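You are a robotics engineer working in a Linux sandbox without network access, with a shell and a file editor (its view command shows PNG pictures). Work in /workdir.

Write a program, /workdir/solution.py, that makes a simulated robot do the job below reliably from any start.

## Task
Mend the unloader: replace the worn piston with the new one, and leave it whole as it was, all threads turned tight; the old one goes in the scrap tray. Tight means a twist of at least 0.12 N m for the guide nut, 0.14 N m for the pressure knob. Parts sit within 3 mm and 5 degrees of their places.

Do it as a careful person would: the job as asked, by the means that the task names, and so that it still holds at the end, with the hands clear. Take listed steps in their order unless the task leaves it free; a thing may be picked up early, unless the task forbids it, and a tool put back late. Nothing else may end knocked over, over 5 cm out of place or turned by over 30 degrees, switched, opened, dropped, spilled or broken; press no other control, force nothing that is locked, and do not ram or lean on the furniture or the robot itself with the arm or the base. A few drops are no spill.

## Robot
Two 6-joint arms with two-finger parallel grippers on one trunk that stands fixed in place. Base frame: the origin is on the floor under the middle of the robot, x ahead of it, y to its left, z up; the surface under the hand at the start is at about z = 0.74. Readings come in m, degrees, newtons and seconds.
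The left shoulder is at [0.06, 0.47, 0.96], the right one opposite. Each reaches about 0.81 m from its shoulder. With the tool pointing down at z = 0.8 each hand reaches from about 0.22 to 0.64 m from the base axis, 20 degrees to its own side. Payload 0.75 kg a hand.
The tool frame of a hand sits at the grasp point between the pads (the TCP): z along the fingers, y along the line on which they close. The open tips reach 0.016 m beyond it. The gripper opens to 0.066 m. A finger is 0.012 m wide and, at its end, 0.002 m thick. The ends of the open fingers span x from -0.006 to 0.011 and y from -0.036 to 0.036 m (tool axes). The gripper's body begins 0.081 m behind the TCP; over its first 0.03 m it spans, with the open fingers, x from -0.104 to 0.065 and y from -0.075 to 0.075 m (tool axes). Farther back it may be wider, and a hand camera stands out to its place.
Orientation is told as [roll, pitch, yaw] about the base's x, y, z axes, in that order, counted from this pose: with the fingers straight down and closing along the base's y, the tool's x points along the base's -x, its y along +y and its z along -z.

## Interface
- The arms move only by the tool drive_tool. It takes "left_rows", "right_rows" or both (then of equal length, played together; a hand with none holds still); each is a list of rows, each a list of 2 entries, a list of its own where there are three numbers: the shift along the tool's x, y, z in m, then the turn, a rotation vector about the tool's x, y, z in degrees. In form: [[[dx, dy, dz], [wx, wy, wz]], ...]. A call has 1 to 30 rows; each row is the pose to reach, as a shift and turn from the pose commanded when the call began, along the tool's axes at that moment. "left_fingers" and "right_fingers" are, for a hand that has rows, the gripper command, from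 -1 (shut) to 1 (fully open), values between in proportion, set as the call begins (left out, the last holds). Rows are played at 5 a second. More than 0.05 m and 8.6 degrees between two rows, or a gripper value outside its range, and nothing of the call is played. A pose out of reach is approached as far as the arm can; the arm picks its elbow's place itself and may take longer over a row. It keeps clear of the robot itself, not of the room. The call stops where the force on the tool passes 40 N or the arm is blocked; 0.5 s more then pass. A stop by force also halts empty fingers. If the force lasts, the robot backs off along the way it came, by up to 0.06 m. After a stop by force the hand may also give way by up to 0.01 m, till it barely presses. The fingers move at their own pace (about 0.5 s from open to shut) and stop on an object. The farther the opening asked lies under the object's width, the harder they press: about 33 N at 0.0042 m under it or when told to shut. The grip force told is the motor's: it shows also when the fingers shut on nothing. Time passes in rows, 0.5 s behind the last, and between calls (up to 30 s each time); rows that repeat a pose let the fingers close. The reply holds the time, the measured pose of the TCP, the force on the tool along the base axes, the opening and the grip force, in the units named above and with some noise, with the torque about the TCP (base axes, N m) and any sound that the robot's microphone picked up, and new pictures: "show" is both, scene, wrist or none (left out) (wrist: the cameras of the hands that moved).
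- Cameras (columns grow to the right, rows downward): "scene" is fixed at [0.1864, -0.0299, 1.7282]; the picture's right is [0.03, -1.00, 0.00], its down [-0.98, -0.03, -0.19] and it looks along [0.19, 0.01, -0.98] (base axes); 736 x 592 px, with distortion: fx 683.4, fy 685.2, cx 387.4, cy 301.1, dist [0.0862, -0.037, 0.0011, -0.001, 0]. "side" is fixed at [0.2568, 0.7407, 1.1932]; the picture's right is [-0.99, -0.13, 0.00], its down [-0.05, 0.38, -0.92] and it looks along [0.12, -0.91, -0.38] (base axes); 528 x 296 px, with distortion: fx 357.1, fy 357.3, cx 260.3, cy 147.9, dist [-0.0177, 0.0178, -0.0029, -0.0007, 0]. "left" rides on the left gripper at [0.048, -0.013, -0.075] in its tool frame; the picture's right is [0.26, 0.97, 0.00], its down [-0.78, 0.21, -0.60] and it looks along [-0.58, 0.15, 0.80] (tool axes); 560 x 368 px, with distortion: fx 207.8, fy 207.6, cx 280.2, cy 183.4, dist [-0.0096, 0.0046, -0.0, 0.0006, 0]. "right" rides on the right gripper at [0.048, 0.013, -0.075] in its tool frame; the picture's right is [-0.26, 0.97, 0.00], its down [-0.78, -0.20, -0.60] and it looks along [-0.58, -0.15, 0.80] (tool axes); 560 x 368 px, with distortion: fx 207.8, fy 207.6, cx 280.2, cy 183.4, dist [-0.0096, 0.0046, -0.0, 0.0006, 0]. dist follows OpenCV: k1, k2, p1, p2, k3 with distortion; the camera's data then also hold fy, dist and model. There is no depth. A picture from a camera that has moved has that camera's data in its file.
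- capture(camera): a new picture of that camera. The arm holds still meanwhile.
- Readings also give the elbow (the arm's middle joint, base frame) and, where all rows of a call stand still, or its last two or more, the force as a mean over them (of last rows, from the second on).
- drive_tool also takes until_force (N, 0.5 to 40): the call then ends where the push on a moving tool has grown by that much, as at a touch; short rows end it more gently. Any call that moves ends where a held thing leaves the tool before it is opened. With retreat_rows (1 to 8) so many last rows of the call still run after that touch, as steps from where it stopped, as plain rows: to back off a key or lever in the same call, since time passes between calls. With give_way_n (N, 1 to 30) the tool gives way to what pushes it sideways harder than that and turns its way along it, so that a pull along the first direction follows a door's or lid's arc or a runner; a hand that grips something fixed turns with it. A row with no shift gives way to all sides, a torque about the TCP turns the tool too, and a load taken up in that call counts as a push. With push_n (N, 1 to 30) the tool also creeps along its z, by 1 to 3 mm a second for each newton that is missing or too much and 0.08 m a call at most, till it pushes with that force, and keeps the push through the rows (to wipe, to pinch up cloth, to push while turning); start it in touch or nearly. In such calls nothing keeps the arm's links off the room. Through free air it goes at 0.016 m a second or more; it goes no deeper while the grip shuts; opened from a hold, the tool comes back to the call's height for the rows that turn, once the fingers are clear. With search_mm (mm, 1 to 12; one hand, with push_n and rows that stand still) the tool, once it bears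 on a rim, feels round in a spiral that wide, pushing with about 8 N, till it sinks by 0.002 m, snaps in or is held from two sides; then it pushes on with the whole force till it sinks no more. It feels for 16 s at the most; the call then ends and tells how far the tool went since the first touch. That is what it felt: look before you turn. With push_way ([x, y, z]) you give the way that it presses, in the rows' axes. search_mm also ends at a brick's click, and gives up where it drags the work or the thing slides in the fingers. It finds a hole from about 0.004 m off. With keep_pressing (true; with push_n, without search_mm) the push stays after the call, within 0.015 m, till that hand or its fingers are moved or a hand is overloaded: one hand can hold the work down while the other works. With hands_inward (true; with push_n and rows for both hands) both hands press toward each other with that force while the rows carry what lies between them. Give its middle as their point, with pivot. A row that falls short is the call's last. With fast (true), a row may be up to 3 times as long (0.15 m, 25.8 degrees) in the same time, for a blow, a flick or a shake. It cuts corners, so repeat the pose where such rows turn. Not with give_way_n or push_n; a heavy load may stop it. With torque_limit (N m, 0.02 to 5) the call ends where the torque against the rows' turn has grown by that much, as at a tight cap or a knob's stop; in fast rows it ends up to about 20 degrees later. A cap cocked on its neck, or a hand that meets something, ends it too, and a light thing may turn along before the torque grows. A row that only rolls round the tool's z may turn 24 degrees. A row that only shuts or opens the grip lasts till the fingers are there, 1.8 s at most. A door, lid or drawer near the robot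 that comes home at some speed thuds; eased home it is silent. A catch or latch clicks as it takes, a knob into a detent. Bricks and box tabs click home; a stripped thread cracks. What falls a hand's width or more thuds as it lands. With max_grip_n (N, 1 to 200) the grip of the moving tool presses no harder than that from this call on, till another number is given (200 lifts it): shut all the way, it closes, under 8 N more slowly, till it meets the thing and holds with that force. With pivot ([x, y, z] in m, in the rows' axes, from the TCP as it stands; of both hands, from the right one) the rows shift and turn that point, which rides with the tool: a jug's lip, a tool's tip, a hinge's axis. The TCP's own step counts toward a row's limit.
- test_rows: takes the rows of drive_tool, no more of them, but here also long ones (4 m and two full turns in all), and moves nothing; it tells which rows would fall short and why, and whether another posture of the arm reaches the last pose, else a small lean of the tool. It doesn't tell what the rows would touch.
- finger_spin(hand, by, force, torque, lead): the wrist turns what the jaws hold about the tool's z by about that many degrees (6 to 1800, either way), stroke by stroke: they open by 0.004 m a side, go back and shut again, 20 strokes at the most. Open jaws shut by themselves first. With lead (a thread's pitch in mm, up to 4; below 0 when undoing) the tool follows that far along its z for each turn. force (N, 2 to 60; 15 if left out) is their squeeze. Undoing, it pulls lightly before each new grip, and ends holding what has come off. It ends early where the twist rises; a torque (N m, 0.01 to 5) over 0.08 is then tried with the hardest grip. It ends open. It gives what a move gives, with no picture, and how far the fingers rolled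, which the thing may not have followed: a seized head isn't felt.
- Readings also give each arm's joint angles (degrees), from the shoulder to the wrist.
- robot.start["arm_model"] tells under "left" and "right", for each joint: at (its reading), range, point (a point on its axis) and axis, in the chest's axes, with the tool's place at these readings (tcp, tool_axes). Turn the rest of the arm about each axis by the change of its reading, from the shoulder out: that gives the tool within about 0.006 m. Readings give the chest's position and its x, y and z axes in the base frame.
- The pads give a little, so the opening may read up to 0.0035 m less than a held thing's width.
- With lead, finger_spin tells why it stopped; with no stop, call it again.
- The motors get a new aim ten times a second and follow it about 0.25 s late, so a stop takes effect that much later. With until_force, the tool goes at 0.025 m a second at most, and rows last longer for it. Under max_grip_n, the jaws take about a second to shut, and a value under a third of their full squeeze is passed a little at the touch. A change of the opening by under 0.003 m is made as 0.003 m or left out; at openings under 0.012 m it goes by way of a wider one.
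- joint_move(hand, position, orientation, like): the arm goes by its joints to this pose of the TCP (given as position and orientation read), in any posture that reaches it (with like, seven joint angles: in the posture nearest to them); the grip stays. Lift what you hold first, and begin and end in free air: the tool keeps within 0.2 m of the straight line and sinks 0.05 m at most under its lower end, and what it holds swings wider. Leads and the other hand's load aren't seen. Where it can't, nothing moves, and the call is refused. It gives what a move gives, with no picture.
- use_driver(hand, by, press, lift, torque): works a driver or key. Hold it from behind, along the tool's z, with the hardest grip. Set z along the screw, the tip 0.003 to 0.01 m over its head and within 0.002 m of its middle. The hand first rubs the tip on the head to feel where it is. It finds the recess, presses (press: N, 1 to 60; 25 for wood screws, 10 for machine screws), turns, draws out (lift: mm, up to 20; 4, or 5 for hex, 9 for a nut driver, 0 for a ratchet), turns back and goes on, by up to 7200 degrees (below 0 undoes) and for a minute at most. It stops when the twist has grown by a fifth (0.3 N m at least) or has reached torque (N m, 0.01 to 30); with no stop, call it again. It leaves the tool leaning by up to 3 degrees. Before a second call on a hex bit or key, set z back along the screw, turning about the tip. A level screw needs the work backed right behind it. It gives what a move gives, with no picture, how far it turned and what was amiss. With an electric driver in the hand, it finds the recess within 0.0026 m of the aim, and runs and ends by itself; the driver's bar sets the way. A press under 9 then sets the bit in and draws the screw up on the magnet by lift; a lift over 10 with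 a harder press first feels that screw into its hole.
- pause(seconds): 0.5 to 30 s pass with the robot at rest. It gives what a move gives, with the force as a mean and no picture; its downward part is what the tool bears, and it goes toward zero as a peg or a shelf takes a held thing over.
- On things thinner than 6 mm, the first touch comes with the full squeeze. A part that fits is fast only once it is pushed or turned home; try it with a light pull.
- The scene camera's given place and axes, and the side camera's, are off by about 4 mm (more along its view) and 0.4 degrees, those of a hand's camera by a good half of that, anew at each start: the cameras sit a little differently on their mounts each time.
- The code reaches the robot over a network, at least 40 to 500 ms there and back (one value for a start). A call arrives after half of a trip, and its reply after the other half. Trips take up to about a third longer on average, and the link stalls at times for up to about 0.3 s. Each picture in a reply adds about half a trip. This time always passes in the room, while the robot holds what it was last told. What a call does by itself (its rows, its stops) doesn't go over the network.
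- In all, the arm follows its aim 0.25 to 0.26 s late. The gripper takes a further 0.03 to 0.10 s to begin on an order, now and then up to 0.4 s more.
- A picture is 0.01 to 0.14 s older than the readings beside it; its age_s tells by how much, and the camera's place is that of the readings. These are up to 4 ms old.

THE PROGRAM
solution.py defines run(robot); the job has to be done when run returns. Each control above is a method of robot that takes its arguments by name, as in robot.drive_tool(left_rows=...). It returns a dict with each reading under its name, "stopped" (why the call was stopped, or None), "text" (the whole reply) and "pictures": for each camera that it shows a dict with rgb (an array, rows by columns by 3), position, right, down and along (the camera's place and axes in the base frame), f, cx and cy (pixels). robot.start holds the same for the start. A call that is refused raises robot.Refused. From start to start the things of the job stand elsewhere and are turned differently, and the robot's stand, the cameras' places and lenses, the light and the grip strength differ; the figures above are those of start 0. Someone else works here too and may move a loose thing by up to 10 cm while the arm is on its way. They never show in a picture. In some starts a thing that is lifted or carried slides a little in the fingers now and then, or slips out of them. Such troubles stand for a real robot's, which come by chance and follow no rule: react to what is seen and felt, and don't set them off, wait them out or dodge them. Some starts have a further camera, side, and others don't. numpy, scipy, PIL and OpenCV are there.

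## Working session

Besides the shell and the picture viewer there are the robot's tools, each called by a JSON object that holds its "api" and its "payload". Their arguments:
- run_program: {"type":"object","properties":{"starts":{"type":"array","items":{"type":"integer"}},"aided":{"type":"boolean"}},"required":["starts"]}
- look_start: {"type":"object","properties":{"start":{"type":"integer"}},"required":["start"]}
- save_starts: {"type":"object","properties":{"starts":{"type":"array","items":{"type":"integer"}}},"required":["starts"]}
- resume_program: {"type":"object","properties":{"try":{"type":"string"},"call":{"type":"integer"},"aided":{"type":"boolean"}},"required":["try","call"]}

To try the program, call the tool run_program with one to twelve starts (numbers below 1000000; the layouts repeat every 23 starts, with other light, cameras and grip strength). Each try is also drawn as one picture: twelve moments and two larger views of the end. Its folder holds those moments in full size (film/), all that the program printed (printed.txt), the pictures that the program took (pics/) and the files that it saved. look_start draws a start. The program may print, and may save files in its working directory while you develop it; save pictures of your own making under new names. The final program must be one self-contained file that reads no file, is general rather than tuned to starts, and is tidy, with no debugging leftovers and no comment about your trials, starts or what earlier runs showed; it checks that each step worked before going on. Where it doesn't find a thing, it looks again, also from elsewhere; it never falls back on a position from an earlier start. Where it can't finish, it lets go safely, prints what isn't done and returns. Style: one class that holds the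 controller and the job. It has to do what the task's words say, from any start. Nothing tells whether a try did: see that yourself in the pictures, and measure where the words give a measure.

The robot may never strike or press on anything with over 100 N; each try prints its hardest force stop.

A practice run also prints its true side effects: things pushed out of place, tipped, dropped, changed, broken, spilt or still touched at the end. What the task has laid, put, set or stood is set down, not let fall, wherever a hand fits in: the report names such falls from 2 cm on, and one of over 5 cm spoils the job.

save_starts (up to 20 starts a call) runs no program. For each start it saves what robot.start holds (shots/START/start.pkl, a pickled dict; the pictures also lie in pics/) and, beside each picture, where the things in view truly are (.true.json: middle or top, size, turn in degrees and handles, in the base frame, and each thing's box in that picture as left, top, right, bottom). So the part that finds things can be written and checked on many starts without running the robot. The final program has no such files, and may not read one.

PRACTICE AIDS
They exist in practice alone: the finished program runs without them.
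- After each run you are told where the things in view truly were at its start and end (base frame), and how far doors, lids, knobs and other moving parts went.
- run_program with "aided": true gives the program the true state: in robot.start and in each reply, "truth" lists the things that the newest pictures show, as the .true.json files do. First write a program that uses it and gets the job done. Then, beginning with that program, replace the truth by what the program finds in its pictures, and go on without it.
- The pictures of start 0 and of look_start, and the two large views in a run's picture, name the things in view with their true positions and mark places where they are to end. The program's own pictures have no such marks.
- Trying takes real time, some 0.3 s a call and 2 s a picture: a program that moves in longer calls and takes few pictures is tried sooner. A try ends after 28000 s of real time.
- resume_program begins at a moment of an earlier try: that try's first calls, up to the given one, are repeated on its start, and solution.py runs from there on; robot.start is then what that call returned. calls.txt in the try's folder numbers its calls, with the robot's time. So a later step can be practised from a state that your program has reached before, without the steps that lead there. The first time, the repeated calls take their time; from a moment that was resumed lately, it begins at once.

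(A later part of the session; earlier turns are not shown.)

```bash
cd /workdir; sed -n 720,1100p main.py
```

```text
            self.worn.place = "lost"
            self.bring(self.worn, "tray")
            self.park()

    def withdraw(self):
        if self.held:
            self.lift()
        elif self.now[self.hand + "_grip_force"] > 3:
            self.set_fingers(self.opening() + SPARE)

    def let_go(self):
        """Sets down what is held and takes the hand away."""
        try:
            if self.held:
                self.persist(lambda: self.held and self.bring(self.held, "table"))
            self.set_fingers(0.066)
            self.park()
        except (RuntimeError, LookupError, self.robot.Refused) as reason:
            print(f"The hand is not clear: {reason}.")

    # ------------------------------------------------------------ threads

    def unscrew(self, part, angle):
        self.approach_thread(part)
        while angle > 0:
            self.regrip(part, WRIST)
            turned = -self.roll(-WRIST - self.angles()[5])
            self.follow_thread(part, -turned)
            angle -= max(turned, 60 * DEG)
        self.unwind(part)

    def screw_on(self, part):
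        """Runs the part down its thread. Returns whether it ended tight."""
        self.approach_thread(part)
        tight = False
        for _ in range(int(part.run / (1.7 * WRIST)) + 4):
            self.regrip(part, -WRIST)
            self.follow_thread(part, self.roll(WRIST - self.angles()[5], torque_limit=0.08))
            tight = bool(self.now["stopped"]) and self.tighten(part)
            if tight:
                break
        self.unwind(part)
        return tight

    def tighten(self, part):
        if self.angles()[5] > WRIST - 45 * DEG:
            self.regrip(part, 0)
        self.set_fingers(0, 200)
        for _ in range(16):
            self.roll(2.5 * DEG)
            if self.twist() > TIGHT:
                self.send([self.arm.aim] * 3)
                if self.twist() > TIGHT - 0.04:
                    return True
        return False

    def twist(self):
        return self.now[self.hand + "_wrist_torque"][2]

    def approach_thread(self, part):
        self.use(self.worker)
        yaw = bearing(self.arm, self.valve[:3, 3])
        yaw += wrapped(heading(part.pose) - yaw, 60 * DEG) * part.flats
        self.travel(grasp_pose(part, yaw), part.width + SPARE)

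    def follow_thread(self, part, turned):
        part.turned = np.clip(part.turned + turned, 0, part.run)
        z = part.loose - (part.loose - part.seat) * part.turned / part.run
        part.pose = upright(self.valve[:3, 3] + UP * z, heading(self.pose()))

    def unwind(self, part, wrist=0.0):
        """Lets the part go and rolls the wrist to about that angle, from flat to flat."""
        self.set_fingers(part.width + SPARE)
        way = wrist - self.angles()[5]
        self.roll(np.trunc(way / (60 * DEG) + 0.08 * np.sign(way)) * 60 * DEG if part.flats else way)

    def regrip(self, part, wrist):
        self.unwind(part, wrist)
        for _ in range(5):
            self.settle(grasp_pose(part, heading(self.pose())), 0.9 * MM)
            self.set_fingers(0, 20)
            excess = self.opening() - part.width
            if abs(excess) < 2.2 * MM:
                return
            self.set_fingers(part.width + SPARE)
            if 0 < excess < 4.8 * MM:
                self.roll(-np.sign(self.angles()[5]) * 20 * DEG)
            else:
                part.pose[2, 3] += np.sign(excess) * 3 * MM
        raise RuntimeError(f"the fingers get no proper grip on the {part.name}")

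    # ------------------------------------------------------------ carrying

    def bring(self, part, place):
        """Takes the part to the valve, the tray or a free spot on the table, in as many moves as it needs."""
        seen = False
        for _ in range(16):
            if part.place == "lost":
                self.search(part)
            if part.place == "tray":
                return
            move = self.plan(part, "table" if self.held and place == "valve" else place)
            seen = seen and move.hand == self.hand and self.is_over(move.grasp)
            self.use(move.hand)
            if part.place == "table" and not seen:
                self.travel(self.hover(part, move.grasp), part.width + SPARE)
                self.locate(part)
                seen = True
                continue
            if not self.held:
                self.pick(part, move.grasp, move.lean)
            self.put(part, move.place, move.spot)
            seen = False
            if move.place == place and standing(part.pose):
                return
        raise RuntimeError(f"the {part.name} did not get to the {place}")

    def hover(self, part, grasp):
        return at_height(grasp, max(carry(part.pose, part.corners)[:, 2].max() + 0.03, grasp[2, 3] + 0.02))

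    def is_over(self, grasp):
        return norm(gap(grasp, self.pose())[:2]) < 9 * MM and grasp[:3, 2] @ self.pose()[:3, 2] > 0.97

    def nearest_hand(self, point):
        return min(HANDS, key=lambda hand: norm(self.arms[hand].points[1] - point))

    def plan(self, part, place):
        """The next move: a hand, its grasp, and the place, spot and lean at which it lets go. It goes to the
        table where the part has to be stood up first or passed on to the other hand."""
        hands = [self.hand] if self.held else sorted(HANDS, key=lambda hand: hand != self.worker)
        taker = self.nearest_hand(self.tray[:3, 3]) if place == "tray" else self.worker
        heights = self.heights(part)
        for target in dict.fromkeys((place, "table")):
            for tipping in (True, False):
                for hand in hands:
                    if hand != self.worker and "valve" in (target, part.place):
                        continue
                    ways = [(self.pose(), self.lean)] if self.held else self.grasps(hand, part, tipping, heights)
                    for grasp, lean in ways:
                        hold = self.hold if self.held else gripped(grasp, part.pose)
                        if target == "valve" and (lean > LEANS[2] or not standing(part.pose)):
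                            continue
                        for spot in self.spots(part, target, hand, lean, taker):
                            if self.release(hand, part, hold, spot, lean, heights) is not None:
                                return Record(hand=hand, grasp=grasp, lean=lean, place=target, spot=spot)
        raise RuntimeError(f"no hand can take the {part.name} to the {place}")

    def grasps(self, hand, part, tipping, heights):
        """Poses in which the hand can take the part, each with the lean at which it is to let go: such as tip
        the part by a quarter turn towards standing, or such as keep it as it is."""
        axis, ahead = part.pose[:3, 2], bearing(self.arms[hand], part.pose[:3, 3])
        top = ahead + wrapped(np.arctan2(axis[1], axis[0]) - ahead)
        yaws = ahead + TURNS if on_end(part.pose) else [top, ahead + wrapped(top + np.pi - ahead)]
        if part.flats and on_end(part.pose):
            yaws = ahead + wrapped(heading(part.pose) - ahead, 60 * DEG) + np.array([0, 60, -60]) * DEG
        if not tipping:
            ways = [(yaws, lean, lean) for lean in LEANS]
        elif on_end(part.pose):
            ways = [] if standing(part.pose) else [(yaws, BACK, FORTH), (yaws, FORTH, BACK)]
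        else:
            ways = [(yaws[:1], BACK, FORTH), (yaws[1:], FORTH, BACK)]
        for yaws, lean, later in ways:
            grasp = self.stance(hand, part, [grasp_pose(part, yaw, lean) for yaw in yaws], heights)
            if grasp is not None:
                yield grasp, later

    def release(self, hand, part, hold, spot, lean, heights):
        """A pose in which the hand can leave the part on spot. A part that doesn't stand yet is left so that
        it can be tipped up."""
        def tippable(tool):
            left = Record(**{**vars(part), "pose": tool @ hold})
            return any(True for _ in self.grasps(hand, left, True, heights))

        poses = [pointing(spot, bearing(self.arms[hand], spot) + turn, lean) @ hold for turn in TURNS]
        tools = (resting(part, pose[:3, :3], spot) @ inv(hold) for pose in poses)
        if not standing(poses[0]) and spot[2] == TABLE:
            tools = filter(tippable, tools)
        return self.stance(hand, part, list(tools), heights)

    def stance(self, hand, part, tools, heights):
        """The first of the poses that the hand can take up, well clear of all else or else just clear; or None."""
        arm, points = self.arms[hand], hand_points(part.width + SPARE)
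        tips = points[:, 2] > 0.01
        for margin in (10 * MM, 2 * MM):
            for tool in tools:
                if (room(tool, points[~tips], heights) > margin and room(tool, points[tips], heights) > -2 * MM
                        and reaches(arm, tool) and reaches(arm, at_height(tool, HOVER))):
                    return tool
        return None

    def spots(self, part, place, hand, lean, taker):
        """Spots for the part, best first. On the table the hand taker has to reach them, too."""
        if place == "valve":
            return [self.valve[:3, 3] + UP * part.loose]
        if place == "tray":
            within = np.abs(carry(inv(self.tray), GRID)[..., :2])
            score, allowed = -norm(within, axis=2), (within < [0.038, 0.053]).all(2)
        else:
            clear = depth(self.bare & (relief(self.things(part)) == 0)) - part.radius
            away = distances(self.valve[:3, 3])
            score = np.minimum(clear, 0.05) - 0.15 * away
            allowed = (clear > 0.015) & (away > 0.095) & (away < 0.26) & (GRID[..., 0] > 0.24)
            allowed &= self.within_reach(taker, LEANS[1])
        allowed &= self.within_reach(hand, lean if lean in LEANS else 0.0)
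        return [spot + UP * TRAY_FLOOR * (place == "tray") for spot in peaks(np.where(allowed, score, -1), -1, 8, 0.02)]

    def within_reach(self, hand, lean):
        arm = self.arms[hand]
        if lean not in arm.ranges:
            yaw = bearing(arm, self.valve[:3, 3])
            poses = {radius: at_height(pointing(arm.points[1] + spin(UP * yaw)[:, 0] * radius, yaw, lean), HOVER)
                     for radius in np.arange(0.72, 0.4, -0.01)}
            arm.ranges[lean] = next((radius for radius, pose in poses.items() if reaches(arm, pose)), 0)
        return distances(arm.points[1]) < arm.ranges[lean] - 3 * MM

    def pick(self, part, grasp, lean):
        self.travel(grasp, part.width + SPARE)
        self.settle(grasp, 0.8 * MM)
        self.set_fingers(0, part.squeeze)
        tool, fitted = self.pose(), part.place == "valve"
        if not -2.5 * MM < self.opening() - part.width < 4.5 * MM:
            self.set_fingers(part.width + SPARE)
            part.place = "lost"
            raise LookupError(f"the fingers did not shut on the {part.name}")
        self.held, self.hold, self.lean, self.grip = part, gripped(tool, part.pose), lean, self.opening()
        part.place, self.dangle = "hand", 0.0
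        if not fitted:
            self.check_hold(resting=True)
        elif part.run:
            self.move(shifted(tool, UP * 8 * MM), free=False)
            if self.pose()[2, 3] < tool[2, 3] + 3 * MM:
                self.move(tool, free=False)
                self.held, part.place, part.turned = None, "valve", 100 * DEG
                self.set_fingers(part.width + SPARE)
                raise LookupError(f"the {part.name} is still on its thread")
        self.lift(tool)

    def lift(self, tool=None):
        """Raises the held part straight up, till it is seen to be clear of what is under it."""
        part, tool = self.held, self.pose() if tool is None else tool
        floor = self.stack_top() if self.over_valve(tool @ self.hold) else TABLE + 0.022
        for attempt in range(4):
            lowest = carry(self.pose() @ self.hold, part.corners)[:, 2].min() - self.dangle
            if lowest < floor + 3 * MM:
                self.move(at_height(tool, self.pose()[2, 3] + floor + 8 * MM - lowest), 0.007, free=False)
            elif attempt:
                return
            self.check_hold()

    def over_valve(self, pose):
        return norm(gap(self.valve, pose)[:2]) < 0.025

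    def put(self, part, place, spot):
        tool = self.release(self.hand, part, self.hold, spot, self.lean, self.heights(part))
        if tool is None:
            raise LookupError(f"there is no room for the {part.name}")
        over = self.stack_top() + 12 * MM - spot[2] if place == "valve" else 0.045
        self.travel(shifted(tool, UP * (over + self.dangle)))
        self.check_hold()
        pose = resting(part, (tool @ self.hold)[:3, :3], spot)
        tool = pose @ inv(self.hold)
        if place == "valve":
            self.insert(part, tool, self.stack_top() - spot[2] + self.dangle)
        else:
            if place == "tray":
                self.check_tray(spot)
            self.move(shifted(tool, UP * (10 * MM + self.dangle)), 0.015)
            if self.sink(tool) > 12 * MM + self.dangle:
                raise LookupError(f"something is in the way of the {part.name}")
            pose[:2, 3] = (self.pose() @ self.hold)[:2, 3]
        part.pose, part.place, part.turned, part.missed, self.held = pose, place, 0.0, 0, None
        self.set_fingers(part.width + SPARE)

    def insert(self, part, tool, height):
        """Lowers the part into its place from height over tool. Where it meets a rim, it tries beside it."""
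        for probe in PROBES:
            self.settle(shifted(tool, probe + UP * (height + 6 * MM)), 0.6 * MM)
            height = self.sink(shifted(tool, probe))
            if height < 5 * MM:
                return
            self.move(shifted(tool, probe + UP * (height + 6 * MM)))
        raise LookupError(f"the {part.name} does not go into its place")

    def sink(self, tool):
        """Goes down to tool and a little farther, or till the part bears on something. Returns the height left."""
        height = self.pose()[2, 3] - tool[2, 3]
        for _ in range(12):
            before, aim = height, max(height - 11 * MM, -5 * MM)
            self.move(shifted(tool, UP * aim), 0.006, free=False)
            height = self.pose()[2, 3] - tool[2, 3]
            if height < 1.5 * MM or before - height < 0.3 * (before - aim):
                break
        return height

    def stack_top(self):
        shapes = placed(VALVE, self.valve) + self.fitted_parts()
        return max(s.corners[:, 2].max() for s in shapes)

    # ------------------------------------------------------------ seeing

    def look(self, camera=None, without=None):
        """A new view; by default from the hand in use. Given a part, it knows what other things may hide it."""
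        view = make_view(self.robot.capture(camera=camera or self.hand)["pictures"][camera or self.hand])
        if camera is None:
            view.angles = solve(self.arm, view.pose @ inv(self.arm.mount), self.angles(), chain)[0]
            view.pose, view.tool = camera_pose(self.arm, view.angles), true_chain(self.arm, view.angles)[0]
            view.cover = placed(finger_solids(self.opening(), "finger", 1.2, 50), inv(view.pose) @ view.tool)
        if without:
            view.cover += placed(self.things(without), inv(view.pose), False)
        return view

    def fitted_parts(self):
        return [s for part in self.parts if part.place == "valve"
                for s in placed(part.shape, part.pose, part is self.knob)]

    def part_solids(self, without=None):
        return [s for part in self.parts if part.place not in ("lost", "hand") and part is not without
                for s in placed(part.shape, part.pose)]

    def things(self, without=None):
        """The solids of all known things that are not in the hand."""
        if self.valve is None:
            return []
        return placed(VALVE, self.valve) + placed(TRAY, self.tray) + self.part_solids(without)

    def heights(self, without=None):
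        return cv2.dilate(np.maximum(self.ground, relief(self.things(without))), disc(4 * MM))

    def survey(self):
        """Takes the hand away and maps the table with the scene camera."""
        self.park()
        self.scene = self.look("scene")
        if self.valve is None:
            valve, self.tray = self.sought(find_valve, "unloader"), self.sought(find_tray, "scrap tray")
            self.valve, self.first = valve, self.scene
            for part in self.parts:
                part.pose = valve @ frame(UP * part.seat)
        else:
            self.tray = self.sought(find_tray, "scrap tray")
        self.bare = bare_table(self.scene, self.valve)
        self.strange = ~self.bare & ~grown(hidden(self.scene, self.things()), 5 * MM)
        self.ground = np.clip(1.5 * depth(self.strange), 0.04, 0.27).astype(np.float32) * self.strange

    def sought(self, finder, name):
        """What finder makes of the scene picture, or else of a new one, or of another camera's."""
        found = finder(self.scene)
        for camera in ("scene", "side", *HANDS):
            if found is None and camera in self.robot.start["pictures"]:
                found = finder(self.look(camera))
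        if found is None:
            raise RuntimeError(f"the {name} is not to be seen")
        return found

    def search(self, part):
        """Finds a part: by the scene picture, or back on the valve, or all round where it was last."""
        if part is self.worn and self.tray_is_filled():
            part.place, part.pose = "tray", self.tray
            return
        known = self.part_solids() + placed(KNOB, self.valve @ frame(UP * self.knob.seat))
        spots = fresh_spots(self.scene, self.first, part, known)
        if part is self.new:
            likely = piston_spots(self.scene, self.strange)
            spots = likely[:1] + spots + likely[1:]
        if any(self.examine(part, spot) for spot in spots):
            return
        part.missed += 1
        if self.over_valve(part.pose) and self.knob.place != "valve" and part.missed % 2:
            part.place, part.pose = "valve", upright(self.valve[:3, 3] + UP * part.loose, heading(part.pose))
            return
        around = [np.r_[part.pose[:2, 3], TABLE] + spin(UP * 2 * np.pi * k / count) @ [radius, 0, 0]
                  for radius, count in ((0, 1), (0.06, 6), (0.12, 12)) for k in range(count)]
        if not any(self.examine(part, spot) for spot in around if read_map(grown(self.bare, 0.03), spot)):
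            raise (LookupError if part.missed < 3 else RuntimeError)(f"the {part.name} is not to be found")

    def tray_is_filled(self):
        inside = (np.abs(carry(inv(self.tray), GRID)[..., :2]) < [0.05, 0.065]).all(2)
        return bool(regions(inside & (overhead(self.scene, self.scene.tones["brass"], 0.01) < 0.3), 5e-5))

    def examine(self, part, spot):
        """Whether the hand's camera finds the part, in whatever attitude, near spot."""
        self.use(self.worker if read_map(self.within_reach(self.worker, LEANS[3]), spot) else self.nearest_hand(spot))
```

```bash
cd /workdir; sed -n 1100,1336p main.py; cat trial.py dev_solution.py lg.sh ed.py t13.py t14.py tools.py
```

```text
        self.use(self.worker if read_map(self.within_reach(self.worker, LEANS[3]), spot) else self.nearest_hand(spot))
        floor = read_map(relief(self.things(part)), spot)
        spot = spot + UP * (floor if floor < 0.01 else 0)
        for turn in (0, 50):
            pose = self.vantage(spot, turn * DEG, 35 * MM, 100 * MM, 0)
            self.travel(shifted(pose, UP * max(0.012 - room(pose, hand_points(0.066), self.heights()), 0)), 0.066)
            view = self.look(without=part)
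            found = max((match(view, part.shape, poses, 0.036) for poses in attitudes(part, spot)), key=merit)
            if found.share > 0.55 and found.count > 20:
                part.pose, part.place = found.pose, "table"
                self.unmap(part)
                return True
        return False

    def unmap(self, part):
        """Takes the part out of the map of unexplained things."""
        covered = grown(hidden(self.scene, placed(part.shape, part.pose)), 8 * MM)
        for region in regions(self.strange):
            if (region & covered).sum() > 0.4 * region.sum():
                covered |= region
        self.ground *= ~covered

    def locate(self, part):
        """Finds the part under the hand, resting as it did."""
        turns = np.array([0, 20, -20]) * DEG if part.flats or not on_end(part.pose) else [0]
        spot = middle(part, part.pose)
        poses = [upright(spot, turn) @ frame(-spot) @ part.pose for turn in turns]
        found = match(self.look(without=part), part.shape, poses, 0.015)
        if found.share < 0.5 or found.count < 20:
            part.place = "lost"
            raise LookupError(f"the {part.name} is not where it was")
        part.pose = found.pose

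    def check_hold(self, resting=False):
        """Measures how the part sits in the fingers: as before, or else slid down and swung about the pads.
        If it can't be made out, it is taken to dangle by up to its length."""
        part, view = self.held, self.look(without=self.held)
        pose = view.tool @ self.hold
        spread = [1.5 * MM, 0.7 * MM, 0.3 * MM, 1e-5, 1e-5, 1e-5]
        if not resting:
            spread = [0.7 * MM, 0.5 * MM, 2 * MM, 0.3 * DEG, 0.7 * DEG, 1e-5]
        found = fit(view, part.shape, pose, spread)
        if not resting and found.share < 0.85:
            pads = view.tool @ frame(UP * PAD)
            poses = [shifted(pads @ frame(axes=spin([0, swing * DEG, 0])) @ inv(pads) @ pose, -UP * slide * MM)
                     for slide in range(0, int((part.height - part.pad + PAD) / MM) + 1, 3)
                     for swing in range(-18, 19, 6)]
            nudges = np.array([frame(view.pose[:3, :3].T @ view.tool[:3, 0] * x * MM) for x in range(-4, 5)])
            for guess in best_guesses(view, part.shape, poses, nudges, 3):
                other = fit(view, part.shape, guess, [2 * MM, 0.5 * MM, 3 * MM, 0.3 * DEG, 4 * DEG, 1e-5])
                found = other if merit(other) > 1.3 * merit(found) + 2 else found
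        if found.share > 0.45 and found.count > 15:
            self.hold, self.dangle = inv(view.tool) @ found.pose, 0.0
        elif not resting:
            self.dangle = min(part.height - part.pad + PAD, 0.035)
        return found

    def check_tray(self, foot):
        view = self.look()
        points = carry(inv(view.pose), GRID[distances(foot) < 0.018] + UP * TRAY_FLOOR)
        cover = view.cover + placed(self.held.shape, inv(view.pose) @ view.tool @ self.hold)
        pixels = project(view, points[first_hit(cover, points) < 0])
        yellow = map_coordinates(view.tones["brass"], pixels.T[::-1], order=1, mode="nearest") > 0.2
        if len(yellow) > 10 and yellow.mean() < 0.8:
            raise LookupError("the tray is not where it was")

    def find_fingers(self, view):
        """Learns from the open fingers how the camera sits on the hand."""
        self.arm.aim = self.angles()
        self.arm.mount = view.pose = inv(self.reading()) @ view.pose
        shape, grid = finger_solids(self.opening(), "tip", 0, 14), np.arange(-8, 8.1, 0.5) * MM
        guesses = best_guesses(view, shape, [np.eye(4)], np.array([frame((a, b, 0)) for a in grid for b in grid]), 2)
        found = max((fit(view, shape, np.eye(4), ERROR_SPREAD[6:12], start=gap(guess, np.eye(4))) for guess in guesses),
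                    key=lambda f: f.count)
        self.arm.fingers = (-found.x, whitener(found, 0.3 * MM, 0.2 * DEG))
        recalibrate(self.arm, np.eye(4))

    def calibrate(self):
        """Views the valve from several sides, till the arm's model foretells where it shows."""
        for turn, back, height, lean in VANTAGES:
            self.travel(self.vantage(self.valve[:3, 3], turn * DEG, back * MM, height * MM, lean * DEG), 0.066)
            miss = self.sight_valve()
            if len(self.arm.sightings) >= 5 and miss < 1.8 * MM:
                return
        if len(self.arm.sightings) < 4:
            raise RuntimeError(f"the {self.hand} camera does not make out the unloader")

    def vantage(self, point, turn, back, height, lean):
        """A pose that faces point; where that is too far, it leans out more and then stays back."""
        ahead = bearing(self.arm, point)
        way, across = spin(UP * ahead)[:, :2].T
        wanted = pointing(point + UP * height - spin(UP * turn) @ way * back, ahead + turn, lean)
        for step in range(40):
            extra = min(step * 5 * DEG, 30 * DEG - lean)
            pose = shifted(wanted, np.r_[-way * max(step - 6, 0) * 0.01, -across * extra])
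            if reaches(self.arm, shifted(pose, way * 0.01)):
                break
        return pose

    def sight_valve(self):
        """Adds a view of the valve to the arm's calibration. Returns by how much the model had missed it."""
        view, shape = self.look(), VALVE + placed(self.fitted_parts(), inv(self.valve))
        grid = np.linspace(-1, 1, 41) * (0.08 if self.arm.sightings else 0.2)
        pans = np.array([frame(axes=spin([a, b, 0])) for a in grid for b in grid])
        found = max((fit(view, shape, guess, [0.02] * 3 + [0.1] * 3)
                     for guess in best_guesses(view, shape, [self.valve], pans, 2)), key=lambda f: f.count)
        if found.count < 80 or found.share < 0.6:
            return np.inf
        self.arm.sightings.append((view.angles, inv(view.pose) @ found.pose, whitener(found, 0.3 * MM, 0.15 * DEG)))
        recalibrate(self.arm, self.valve)
        return norm(gap(found.pose, self.valve)[:3])

    # ------------------------------------------------------------ moving the hand that is in use

    @property
    def arm(self):
        return self.arms[self.hand]

    def use(self, hand):
        if hand != self.hand:
            self.park()
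            self.hand = hand
        if not self.arm.sightings:
            self.calibrate()

    def park(self):
        goal = pointing([0.28, np.sign(self.arm.points[1][1]) * 0.42, 1.05], 0)
        if norm(gap(goal, self.pose())[:3]) > 0.04:
            self.travel(goal)

    def opening(self):
        return self.now[self.hand + "_opening"]

    def reading(self):
        axes = Rotation.from_euler("xyz", self.now[self.hand + "_orientation"], degrees=True).as_matrix()
        return frame(self.now[self.hand + "_position"], axes @ DOWN)

    def angles(self):
        """The joint angles, made finer with the help of the pose that is read."""
        told = np.radians(self.now[self.hand + "_joint angles"])[JOINTS] * self.arm.signs
        pose, slope = chain(self.arm, told)
        weight = np.r_[[1 / (0.1 * MM)] * 3, [1 / (0.05 * DEG)] * 3]
        rows = np.r_[slope * weight[:, None], np.eye(6) / (0.06 * DEG)]
        return told + np.linalg.lstsq(rows, np.r_[gap(self.reading(), pose) * weight, np.zeros(6)], rcond=None)[0]

    def pose(self):
        return true_chain(self.arm, self.angles())[0]

    def travel(self, goal, opening=None):
        """Goes to goal over the top of whatever is in between."""
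        start = self.pose()
        if norm(gap(goal, start)[:2]) < 0.012:
            return self.move(goal, 0.02, opening=opening)
        points, heights = hand_points(max(opening or 0, self.opening())), self.heights()
        if self.held:
            points = np.r_[points, carry(self.hold, self.held.corners - UP * self.dangle)]
        path = [start] + line(start, goal, 0.01)
        along = np.array([norm(gap(pose, start)[:2]) for pose in path])
        least = np.array([pose[2, 3] + 0.012 - room(pose, points, np.maximum(heights, 0.064)) for pose in path])
        raised = []
        for pose in [start] + line(start, goal, 0.026):
            apart = np.abs(along - norm(gap(pose, start)[:2]))
            raised.append(at_height(pose, max(pose[2, 3], (least - (apart - 0.04).clip(0)).max())))
        if raised[0][2, 3] > start[2, 3] + 6 * MM:
            self.move(raised[0], 0.02)
        self.play(raised[1:], opening=opening)
        if raised[-1][2, 3] > goal[2, 3] + 3 * MM:
            if norm(gap(goal, self.pose())[:2]) > 3 * MM:
                self.move(raised[-1])
            self.move(goal, 0.02)

    def settle(self, goal, within):
        for _ in range(6):
            miss = gap(goal, self.pose())
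            if norm(miss[:2]) < within and abs(miss[2]) < 1.6 * MM and norm(miss[3:]) < 0.7 * DEG:
                return
            self.move(goal)

    def move(self, goal, pace=0.03, free=True, opening=None):
        self.play(line(self.pose(), goal, pace), free, opening)

    def play(self, poses, free=True, opening=None):
        """Leads the joints through poses, aiming ahead of each by its friction. In free air the miss that
        is left at the end corrects the record of where the motors aim."""
        if len(poses) > 27:
            self.play(poses[:27], free, opening)
            return self.play(poses[27:], free)
        arm, before = self.arm, self.angles()
        angles, slack, aims = before, arm.aim - before, []
        for pose in poses:
            target = solve(arm, pose, angles)[0]
            low, high = friction_band(arm, target)
            share = np.clip((target - angles) / (0.15 * DEG), -1, 1)
            slack = np.clip(slack, low, high)
            slack += np.abs(share) * (np.where(share > 0, high, low) - slack)
            angles = target
            aims.append(angles + slack)
        self.send(aims + [aims[-1]] * 2 + [angles], opening)
        if self.now["stopped"]:
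            raise LookupError(f"the hand was stopped ({self.now['stopped']})")
        arm.doubt += (np.abs(angles - before)[1:5].max() / (10 * DEG)) ** 2 + 0.05
        if free:
            gain = arm.doubt / (arm.doubt + 1)
            arm.aim += gain * (self.angles() - angles)
            arm.doubt *= 1 - gain

    def set_fingers(self, opening, squeeze=200):
        self.send([self.arm.aim], opening, max_grip_n=squeeze)

    def roll(self, angle, **options):
        """Turns the last joint alone. Returns how far it went."""
        count, before = int(np.ceil(abs(angle) / (23.9 * DEG))), self.angles()[5]
        if count:
            rows = [[[0, 0, 0], [0, 0, angle / DEG * (k + 1) / count]] for k in range(count)]
            self.drive(rows, self.arm.aim + np.eye(6)[5] * angle, **options)
        return self.angles()[5] - before

    def send(self, aims, opening=None, **options):
        origin = inv(chain(self.arm, self.arm.aim)[0])
        steps = [gap(origin @ chain(self.arm, aim)[0], np.eye(4)) for aim in aims]
        if opening is not None:
            options[self.hand + "_fingers"] = float(np.clip(opening / 0.033 - 1, -1, 1))
        self.drive([[step[:3].tolist(), np.degrees(step[3:]).tolist()] for step in steps], aims[-1], **options)

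    def drive(self, rows, aim, **options):
        self.now = self.robot.drive_tool(**{self.hand + "_rows": rows}, **options)
        self.arm.aim = aim.copy()
        if self.now["stopped"]:
            self.arm.aim, self.arm.doubt = self.angles(), 1.0
        if self.held and self.opening() < self.grip - 4.5 * MM:
            part, self.held = self.held, None
            part.place, part.pose = "lost", self.pose() @ self.hold
            raise LookupError(f"the {part.name} slipped out of the fingers")


def run(robot):
    Mender(robot).mend()
"""dev wrapper: logs, truth, state saving"""
import sys, pickle, time, functools, traceback, os
import numpy as np, cv2
import main
from main import *
np.set_printoptions(precision=1,suppress=True,linewidth=220)
class Proxy:
    def __init__(s,robot,dev): s.r=robot; s.d=dev; s.start=robot.start; s.Refused=robot.Refused
    def __getattr__(s,name):
        f=getattr(s.r,name)
        def g(**k):
            try: r=f(**k)
            except s.Refused as e:
                s.d.log('REFUSED',e,str(k)[:300]); raise
            finally: s.d.n+=1
            if r.get('truth'): s.d.truth=r['truth']
            extra=[l for l in r['text'].split('\n') if l.strip() and not l.startswith(('left_','right_','time','chest','taken','left joints','right joints'))]
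            if extra: s.d.log('   >>',name,' | '.join(extra)[:230])
            return r
        return g
class Dev(Mender):
    def __init__(s,robot):
        s.f=open('dev.txt','w',buffering=1); s.n=0; s.t0=time.time(); s.truth=robot.start.get('truth') or []; s.level=0; s.nv=0
        super().__init__(Proxy(robot,s))
    def log(s,*a): print(f'[{s.n} {s.now["time"]:.0f}s]'+' '*s.level,*a,file=s.f)
    def rel(s,p): return (np.array(p)-(s.valve[:3,3] if s.valve is not None else 0))*1000
    def where(s):
        T=s.pose(); h=s.hand
        return 'tcp %s tilt %s yaw %.0f j6 %.0f el %.0f open %.1f/%.0fN Fz %.0f Mz %.2f'%(s.rel(T[:3,3]),np.degrees(T[:2,2]),np.degrees(heading(T)),s.now[h+'_joint angles'][6]*s.arm.signs[5],s.now[h+'_joint angles'][3],s.opening()*1000,s.now[h+'_grip_force'],s.now[h+'_wrist_force'][2],s.twist())
    def true(s,name):
        for t in s.truth:
            if 'centre' in t and name.split()[-1] in t['name'] and (name.split()[0] in t['name'] or 'piston' not in name) and 'collar' not in t['name']:
                return '%s yaw %s tilt %s z %s'%((np.array(t['centre'][:2])-s.v0)*1000,t['yaw'],t['tilt'],(np.array(t['foot_top_z'])-TABLE)*1000)
    def prepare(s):
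        super().prepare()
    def survey(s):
        super().survey()
        if not hasattr(s,'v0'):
            k=[t for t in s.truth if t['name']=='pressure knob']; s.v0=np.array(k[0]['centre'][:2]) if k else s.valve[:2,3]
        s.log('survey tray',s.rel(s.tray[:3,3])[:2],'true',(s.true('scrap tray') or '')[:14],'; '.join(p.name[:4]+s.true(p.name) for p in s.parts if s.true(p.name) and p.place!='valve'))
    def look(s,camera=None,without=None):
        v=super().look(camera,without); s.nv+=1; s.last=v
        d={k:x for k,x in vars(v).items() if k not in('tones','colour')}
        pickle.dump(dict(view=d,valve=s.valve,tray=s.tray,hand=s.hand,opening=s.opening(),truth=s.truth,parts=[(p.name,p.place,p.pose,s.hold) for p in s.parts]),open(f'view_{s.n:03d}.pkl','wb'))
        return v
    def save(s,name):
        d={k:v for k,v in s.__dict__.items() if k not in('robot','f','now','t0','last')}
        pickle.dump(d,open(f'state_{s.n:03d}_{name}.pkl','wb'))
    def load(s,path):
        s.__dict__.update(pickle.load(open(path,'rb'))); s.level=0
        fresh=Mender(s.robot)
        for p,q in zip(s.parts,fresh.parts):
            for k,x in vars(q).items():
                if k not in ('place','pose','turned','missed') or not hasattr(p,k): setattr(p,k,x)
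        for k,x in vars(fresh).items(): s.__dict__.setdefault(k,x)
def show(x):
    if isinstance(x,Record):
        if hasattr(x,'name'): return x.name
        if hasattr(x,'spot'): return '%s lean %.0f>%.0f yaw %.0f %s %s'%(x.hand,np.degrees(np.arccos(-x.grasp[2,2])),np.degrees(x.lean),np.degrees(heading(x.grasp)),x.place,x.spot*1000)
        if hasattr(x,'share'): return 'fit n%d %.2f x%s'%(x.count,x.share,x.x*[1e3,1e3,1e3,57.3,57.3,57.3])
    if isinstance(x,np.ndarray): return str(x[:3,3]*1000) if x.shape==(4,4) else str(x*1000)
    if isinstance(x,(float,np.floating)): return '%.4f'%x
    if isinstance(x,tuple): return '('+' '.join(show(y) for y in x)+')'
    return str(x)[:40]
def traced(name,before=False,saving=False):
    f=getattr(Mender,name)
    def g(s,*a,**k):
        if saving and s.level<=saving-1: s.save(name+'_'+(a[0].name.replace(' ','') if a else ''))
        if before: s.log('>',name,*[show(x) for x in a],'real %.0f'%(time.time()-s.t0))
        s.level+=1; n0=s.n
        try: r=f(s,*a,**k)
        except Exception as e: s.level-=1; s.log('!!',name,repr(e),s.where()); raise
        s.level-=1
        part=a[0] if a and isinstance(a[0],Record) and hasattr(a[0],'name') else s.held
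        extra=''
        if name in('locate','check_hold','search','examine'):
            pose=s.pose()@s.hold if s.held else part.pose
            extra='est %s yaw %.0f tilt %.1f true %s'%(s.rel(pose[:3,3]),np.degrees(heading(pose)),np.degrees(np.arccos(min(1,pose[2,2]))),s.true(part.name))
        s.log(name,'(%d)'%(s.n-n0),'' if r is None else '= '+show(r),extra or s.where())
        return r
    setattr(Dev,name,g)
for n in ('take_off','fit_part','bring'): traced(n,True,1)
for n in ('inspect',): traced(n,True,1)
for n in ('plan','pick','put','sink','locate','check_hold','search','examine','lift','sight_valve','regrip','tighten','screw_on','unscrew','check_tray','settle','travel'): 
    if hasattr(Mender,n): traced(n)
def run(robot):
    s=Dev(robot)
    try: s.mend()
    except Exception: s.log(traceback.format_exc()); raise
    s.log('end real %.0f'%(time.time()-s.t0))
import sys
sys.path.insert(0,'/workdir')
from trial import run
#!/bin/bash
# usage lg.sh run from to
awk -v a=${2:-0} -v b=${3:-9999} '{n=$1; gsub(/\[/,"",n); if (n+0>=a && n+0<=b) print}' runs/$1/dev.txt | grep -v -E "${4:-travel|settle|regrip|sight_valve| put | bring \(| > |plan}" | sed -E 's/tilt \[[^]]*\] //; s/ j6 [-0-9]+ el [0-9]+//; s/ +/ /g; s/ Mz [-.0-9]+//' | cut -c1-${5:-190}
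class F:
    def __init__(s,p='main.py'): s.p=p; s.s=open(p).read()
    def rep(s,old,new):
        assert s.s.count(old)>=1,old
        s.s=s.s.replace(old,new)
    def between(s,a,b,new):
        i=s.s.index(a); j=s.s.index(b,i); s.s=s.s[:i]+new+s.s[j:]
    def save(s): open(s.p,'w').write(s.s)
from tools import grid,pickle,crop,glob,pic
from main import *
import main
np.set_printoptions(precision=1,suppress=True)
def redo(v):
    P=dict(rgb=v.rgb,f=v.lens[0,0],fy=v.lens[1,1],cx=v.lens[0,2],cy=v.lens[1,2],dist=v.dist,position=v.pose[:3,3],right=v.pose[:3,0],down=v.pose[:3,1],along=v.pose[:3,2])
    w=make_view(P); w.cover=v.cover; w.tool=v.tool; return w
def draw(view,f,half=45,z=4):
    im=cv2.resize(view.rgb[...,::-1],None,fx=z,fy=z,interpolation=cv2.INTER_CUBIC)
    P=project(view,carry(inv(view.pose)@f.pose,f.points))
    for p,ok in zip(P,f.good): cv2.circle(im,tuple(((p+.5)*z-.5).round().astype(int)),1,(0,255,0) if ok else (0,0,255),-1)
    u,w=(P.mean(0)*z).astype(int); return im[max(0,w-half*z):w+half*z,max(0,u-half*z):u+half*z]
if __name__=='__main__':
  ims=[]
  for s in (49,48,54):
    o=pickle.load(open(f'runs/017_start{s}/out.pkl','rb')); p=np.array(o['truth']['new piston']['centre']); p[2]=TABLE
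    for v in o['piston']:
        v=redo(v); f=match(v,NEW_PISTON,upright(p+[.008,-.011,0]),.02); g=match(v,NEW_PISTON,upright(p+[.04,.04,0]),.02)
        print(s,(f.pose[:3,3]-p)*1e3,f.count,'%.2f'%f.share,'false',g.count,'%.2f'%g.share); ims.append(draw(v,f))
  grid(ims,4,'v/a.jpg')
from t13 import *
import sys
def loadv(run,n):
    d=pickle.load(open(f'runs/{run}/view_{n:03d}.pkl','rb')); v=Record(**d['view']); return redo(v),d
if __name__=='__main__':
  ims=[]
  for n in (122,165,171,175,74,234,237,241):
    v,d=loadv('018_start46',n)
    name='guide nut' if n in(122,165,171,175) else 'spring'
    p=[q for q in d['parts'] if q[0]==name][0]
    pose=v.tool@p[3] if p[1]=='hand' else p[2]
    u,w=project(v,carry(inv(v.pose)@pose,[[0,0,.01]]))[0].astype(int)
    ims.append(crop(np.ascontiguousarray(v.rgb[...,::-1]),(u-40,w-40,u+40,w+40),5,None)); print(n,d['opening'])
  grid(ims,4,'v/a.jpg')
import numpy as np, cv2, json, pickle, glob, os
def load(p):
    return cv2.imread(p)
def crop(p, box, s, out, interp=cv2.INTER_CUBIC):
    im=cv2.imread(p) if isinstance(p,str) else p
    x0,y0,x1,y1=box
    c=im[max(0,y0):y1,max(0,x0):x1]
    c=cv2.resize(c,None,fx=s,fy=s,interpolation=interp)
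    if out: cv2.imwrite(out,c)
    return c
def grid(ims, n, out, labels=None):
    h=max(i.shape[0] for i in ims); w=max(i.shape[1] for i in ims)
    rows=(len(ims)+n-1)//n
    G=np.zeros((rows*h,n*w,3),np.uint8)
    for k,i in enumerate(ims):
        r,c=divmod(k,n)
        G[r*h:r*h+i.shape[0],c*w:c*w+i.shape[1]]=i
        if labels: cv2.putText(G,str(labels[k]),(c*w+4,r*h+16),cv2.FONT_HERSHEY_SIMPLEX,0.55,(0,255,255),2)
    cv2.imwrite(out,G)
from scipy.spatial.transform import Rotation as Rot
np.set_printoptions(precision=4,suppress=True,linewidth=200)
R0=np.diag([-1.,1,-1])
class Cam:
    def __init__(s,p):
        s.p=np.array(p['position'],float); R=np.array([p['right'],p['down'],p['along']],float).T
        u,_,v=np.linalg.svd(R); s.R=u@v
        s.K=np.array([[p['f'],0,p['cx']],[0,p.get('fy',p['f']),p['cy']],[0,0,1.]]); s.d=np.array(p.get('dist',[0]*5),float)
        s.rgb=p.get('rgb')
    def proj(s,X):
        X=(np.asarray(X,float).reshape(-1,3)-s.p)@s.R
        return cv2.projectPoints(X,np.zeros(3),np.zeros(3),s.K,s.d)[0][:,0]
    def ray(s,uv):
        n=cv2.undistortPoints(np.asarray(uv,float).reshape(-1,1,2),s.K,s.d)[:,0]
        return np.c_[n,np.ones(len(n))]@s.R.T
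    def at(s,uv,z):
        r=s.ray(uv); return s.p+r*((z-s.p[2])/r[:,2])[:,None]
    def ortho(s,c,z,half,res=0.0004):
        g=np.arange(-half,half,res); Y,X=np.meshgrid(-g,-g)
        P=np.stack([X+c[0],Y+c[1],np.full_like(X,z)],-1)
        uv=s.proj(P).reshape(len(g),len(g),2).astype(np.float32)
        return cv2.remap(s.rgb,uv[...,0],uv[...,1],cv2.INTER_CUBIC)
def start(i): return pickle.load(open(f'/workdir/shots/{i}/start.pkl','rb'))
def truth(i):
    T={}
    for f in glob.glob(f'/workdir/shots/{i}/pics/*.true.json'):
        for t in json.load(open(f))['things']:
            if 'centre' in t: T[t['name']]=t
    return T
def pic(f):
    p=json.load(open(f[:-4]+'.json')); p['rgb']=cv2.imread(f)[...,::-1].copy(); return p
def plot(series,W=700,H=400,title=''):
    im=np.full((H,W,3),255,np.uint8)
    X=np.concatenate([np.asarray(s[0],float) for s in series]); Y=np.concatenate([np.asarray(s[1],float) for s in series])
    x0,x1,y0,y1=X.min(),X.max()+1e-9,Y.min(),Y.max()+1e-9
    f=lambda x,y:(int(50+(x-x0)/(x1-x0)*(W-60)),int(H-25-(y-y0)/(y1-y0)*(H-45)))
    for t in np.linspace(0,1,6):
        y=y0+t*(y1-y0); cv2.line(im,f(x0,y),f(x1,y),(225,225,225)); cv2.putText(im,'%.2f'%y,(0,f(x0,y)[1]),0,.38,(0,0,0))
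        x=x0+t*(x1-x0); cv2.line(im,f(x,y0),f(x,y1),(225,225,225)); cv2.putText(im,'%.2f'%x,(f(x,y0)[0]-15,H-8),0,.38,(0,0,0))
    cols=[(0,0,200),(200,0,0),(0,150,0),(0,140,255),(150,0,150),(100,100,0),(0,0,0)]
    for i,s in enumerate(series):
        P=[f(x,y) for x,y in zip(s[0],s[1])]
        if len(s)<3:
            for a,b in zip(P,P[1:]): cv2.line(im,a,b,cols[i%7],1,cv2.LINE_AA)
        for p in P: cv2.circle(im,p,2,cols[i%7],-1)
    cv2.putText(im,title,(60,14),0,.5,(0,0,0)); return im
def section(view,base,zr=(30,115),half=30,res=0.125):
    import core
    c=view.pose[:3,3]-base; u=np.array([-c[1],c[0],0]); u/=np.linalg.norm(u)
    a=np.arange(-half,half,res); z=np.arange(zr[1],zr[0],-res); A,Z=np.meshgrid(a,z)
    P=base+(A[...,None]*u+Z[...,None]*np.array([0,0,1]))*1e-3
    uv=core.project(view,core.carry(np.linalg.inv(view.pose),P.reshape(-1,3))).reshape(*A.shape,2).astype(np.float32)
    im=cv2.remap(np.ascontiguousarray(view.rgb[...,::-1]),uv[...,0],uv[...,1],cv2.INTER_CUBIC)
    for zz in range(int(np.ceil(zr[0]/5)*5),zr[1],5):
        y=int((zr[1]-zz)/res); cv2.line(im,(0,y),(25,y),(0,255,255)); cv2.putText(im,str(zz),(27,y+4),0,.4,(0,255,255))
        for aa in range(-25,26,5): cv2.circle(im,(int((aa+half)/res),y),1,(255,255,0) if aa else (0,0,255),-1)
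    return im
```

```bash
cd /workdir; cat solution.py; ls runs; ls runs/023_start3 | head -100; ./lg.sh 023_start3 215 275 "xxxx" 200
```

```text
import numpy as np
def run(robot):
    def see(tag,r):
        c=robot.capture(camera='right')
        for t in c['truth']:
            if 'spring' in t['name'] and 'centre' in t:
                print(tag,'t %.1f'%c['time'],'tcpz %.0f'%((c['right_position'][2]-.74)*1e3),'foot %.0f'%((t['foot_top_z'][0]-.74)*1e3),'rel %.0f'%((c['right_position'][2]-t['foot_top_z'][0])*1e3),'tilt',t['tilt'],'open %.1f'%(c['right_opening']*1e3),c['right_grip_force'],r['stopped'])
    see('0',dict(stopped=None))
    for k in range(9):
        r=robot.drive_tool(right_rows=[[[0.0017,0,-0.01],[0,0,0]]]); see(k,r)
003_start0
004_start0
004_start1
004_start16
004_start17
005_start0
005_start16
006_start0
007_start0
008_start0
009_start0
010_start0
011_start0
012_start0
013_start0
014_start0
015_start0
016_start0
017_start48
017_start49
017_start54
018_start46
019_start47
020_start47
021_start47
022_start10
022_start13
022_start14
022_start16
022_start17
022_start18
022_start19
022_start2
022_start20
022_start3
022_start5
022_start8
023_start3
023_start5
024_start3
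calls.txt
dev.txt
film
film.png
pics
printed.txt
solution.py
state_015_take_off_pressureknob.pkl
state_064_take_off_spring.pkl
state_080_take_off_guidenut.pkl
state_122_bring_wornpiston.pkl
state_137_fit_part_newpiston.pkl
state_158_fit_part_guidenut.pkl
state_220_fit_part_spring.pkl
state_244_fit_part_pressureknob.pkl
state_310_inspect_.pkl
state_319_inspect_.pkl
view_003.pkl
view_005.pkl
view_007.pkl
view_009.pkl
view_011.pkl
view_013.pkl
view_015.pkl
view_057.pkl
view_061.pkl
view_073.pkl
view_077.pkl
view_115.pkl
view_118.pkl
view_129.pkl
view_133.pkl
view_134.pkl
view_140.pkl
view_144.pkl
view_146.pkl
view_149.pkl
view_162.pkl
view_166.pkl
view_168.pkl
view_171.pkl
view_225.pkl
view_228.pkl
view_230.pkl
view_233.pkl
view_246.pkl
view_251.pkl
view_253.pkl
view_256.pkl
view_313.pkl
view_315.pkl
view_317.pkl
view_319.pkl
view_320.pkl
view_322.pkl
view_324.pkl
view_331.pkl
view_333.pkl
view_335.pkl
view_336.pkl
[218 416s] tighten (10) = True tcp [ 1.5 0. 83.4] yaw -12 open 23.2/32N Fz 2
[219 416s] >> drive_tool right hand out of reach, approached as far as the arm can: row 1 (row 1: the arm is stretched; short by 0.0 m and 3.0 degrees)
[220 419s] screw_on (38) = True tcp [ 1.2 -0.2 81.5] yaw 48 open 40.3/0N Fz -2
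[220 419s] fit_part (62) tcp [ 1.2 -0.2 81.5] yaw 48 open 40.3/0N Fz -2
[220 419s] > fit_part spring real 394
[220 419s] > bring spring valve real 394
[220 419s] plan (0) = right lean 10>10 yaw 38 valve [443.2 -21.1 819. ] tcp [ 1.2 -0.2 81.5] yaw 48 open 40.3/0N Fz -2
[224 428s] travel (4) tcp [ 24.5 -127.3 62.8] yaw 38 open 37.2/0N Fz -0
[225 428s] locate (1) est [ 24.3 -127.3 0. ] yaw 38 tilt 0.0 true [ 25. -127.] yaw -97.0 tilt 0 z [ 0. 32.]
[225 428s] plan (0) = right lean 10>10 yaw 38 valve [443.2 -21.1 819. ] tcp [ 24.5 -127.3 62.8] yaw 38 open 37.2/0N Fz -0
[226 430s] travel (1) tcp [ 22.8 -128.5 22.2] yaw 38 open 37.2/0N Fz 1
[226 430s] settle (0) tcp [ 22.8 -128.5 22.2] yaw 38 open 37.2/0N Fz 1
[228 432s] check_hold (1) = fit n29 0.66 x[ 0.2 -0.3 -0.1 0. -0. -0. ] est [ 24.6 -127.5 -0.1] yaw 38 tilt 0.1 true [ 25. -127.] yaw -97.0 tilt 0 z [ 0. 32.]
[230 435s] check_hold (1) = fit n44 0.94 x[ 1.2 -0.1 -1. -0. -0.1 0. ] est [ 25.3 -127.4 24.6] yaw 38 tilt 0.2 true [ 24. -128.] yaw -97.0 tilt 0 z [25. 58.]
[230 435s] lift (2) tcp [ 22.9 -128.7 47.8] yaw 38 open 20.1/13N Fz -1
[230 435s] pick (5) tcp [ 22.9 -128.7 47.8] yaw 38 open 20.1/13N Fz -1
[232 441s] travel (2) tcp [ 5.4 -8.8 140.7] yaw 49 open 20.1/12N Fz -2
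[233 441s] check_hold (1) = fit n41 0.76 x[-2.7 -0.4 1.9 0. 0.4 0. ] est [ 3.3 -12.6 99.5] yaw 49 tilt 18.9 true [ 5. -10.] yaw -83.0 tilt 19 z [ 99. 139.]
[239 451s] settle (6) tcp [ -7.4 -6.3 149.9] yaw 50 open 20.1/13N Fz -1
[243 459s] sink (4) = -0.0027 tcp [ -5.5 -6. 116.7] yaw 49 open 20.1/13N Fz 0
[244 460s] put (14) tcp [ -5. -6.2 116.8] yaw 49 open 36.9/0N Fz 1
[244 460s] bring (24) tcp [ -5. -6.2 116.8] yaw 49 open 36.9/0N Fz 1
[244 460s] fit_part (24) tcp [ -5. -6.2 116.8] yaw 49 open 36.9/0N Fz 1
[244 460s] > fit_part pressure knob real 434
[244 460s] > bring pressure knob valve real 434
[244 460s] plan (0) = right lean 10>10 yaw 60 valve [443.2 -21.1 798. ] tcp [ -5. -6.2 116.8] yaw 49 open 36.9/0N Fz 1
[245 462s] travel (1) tcp [-124.1 -8.7 97.5] yaw 60 open 57.0/0N Fz 0
[246 462s] locate (1) est [-126. -4.8 0. ] yaw 60 tilt 0.0 true [-126. -6.] yaw 115.0 tilt 0 z [ 0. 66.]
[246 462s] plan (0) = right lean 10>10 yaw 60 valve [443.2 -21.1 798. ] tcp [-124.1 -8.7 97.5] yaw 60 open 57.0/0N Fz 0
[247 465s] travel (1) tcp [-126.7 -4. 24.1] yaw 60 open 57.0/0N Fz 1
[249 468s] settle (2) tcp [-126.8 -6.5 22.4] yaw 60 open 57.0/0N Fz 1
[251 470s] check_hold (1) = fit n104 0.81 x[-0.4 -0.8 -0.9 0. -0. 0. ] est [-125.8 -5.4 -0.9] yaw 60 tilt 0.0 true [-126. -5.] yaw 115.0 tilt 0 z [ 0. 66.]
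[253 473s] check_hold (1) = fit n109 0.84 x[-0. -0.1 0.4 0.2 -0.2 -0. ] est [-125.6 -6.9 28.3] yaw 60 tilt 0.1 true [-127. -7.] yaw 114.0 tilt 0 z [29. 95.]
[253 473s] lift (2) tcp [-127.2 -7.7 51.3] yaw 60 open 39.5/32N Fz -2
[253 473s] pick (7) tcp [-127.2 -7.7 51.3] yaw 60 open 39.5/32N Fz -2
[255 479s] travel (2) tcp [-20.7 12.9 145.3] yaw 51 open 39.1/33N Fz -1
[256 479s] check_hold (1) = fit n83 0.55 x[-4.9 1.4 2.5 -0. -5.2 -0. ] est [-28.4 4.7 87.3] yaw 51 tilt 13.5 true [-23. 11.] yaw 100.0 tilt 16 z [ 80. 158.]
[262 490s] settle (6) tcp [ -2.4 -4. 172. ] yaw 49 open 39.1/33N Fz 0
[267 499s] sink (5) = -0.0001 tcp [ -1.7 -2.3 116.9] yaw 50 open 38.8/33N Fz 9
[268 501s] put (15) tcp [ -1.7 -2.5 117.1] yaw 50 open 56.6/0N Fz -0
[268 501s] bring (24) tcp [ -1.7 -2.5 117.1] yaw 50 open 56.6/0N Fz -0
[269 503s] travel (1) tcp [ 1.2 1.1 81.2] yaw 50 open 56.6/0N Fz 0
```

```bash
cd /workdir; cat > solution.py <<'EOF'
import numpy as np
def run(robot):
    def see(tag,r):
        c=robot.capture(camera='right')
        for t in c['truth']:
            if 'spring' in t['name'] and 'centre' in t:
                print(tag,'t %.1f'%r['time'],'tcpz %.0f'%((r['right_position'][2]-.74)*1e3),'foot %.0f'%((t['foot_top_z'][0]-.74)*1e3),'rel %.0f'%((r['right_position'][2]-t['foot_top_z'][0])*1e3),'tilt',t['tilt'],'open %.1f'%(r['right_opening']*1e3),r['right_grip_force'],r['stopped'])
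    r=robot.drive_tool(right_rows=[[[0.0,0,0],[0,0,0]]]); see('0',r)
    for k in range(10):
        r=robot.drive_tool(right_rows=[[[0.0017,0,-0.01],[0,0,0]]]); see(k,r)
    for k in range(8):
        r=robot.drive_tool(right_rows=[[[0.0,0.015*(1 if k<4 else -1),0],[0,0,0]]]); see('side',r)
EOF
```

```text
(no output)
```

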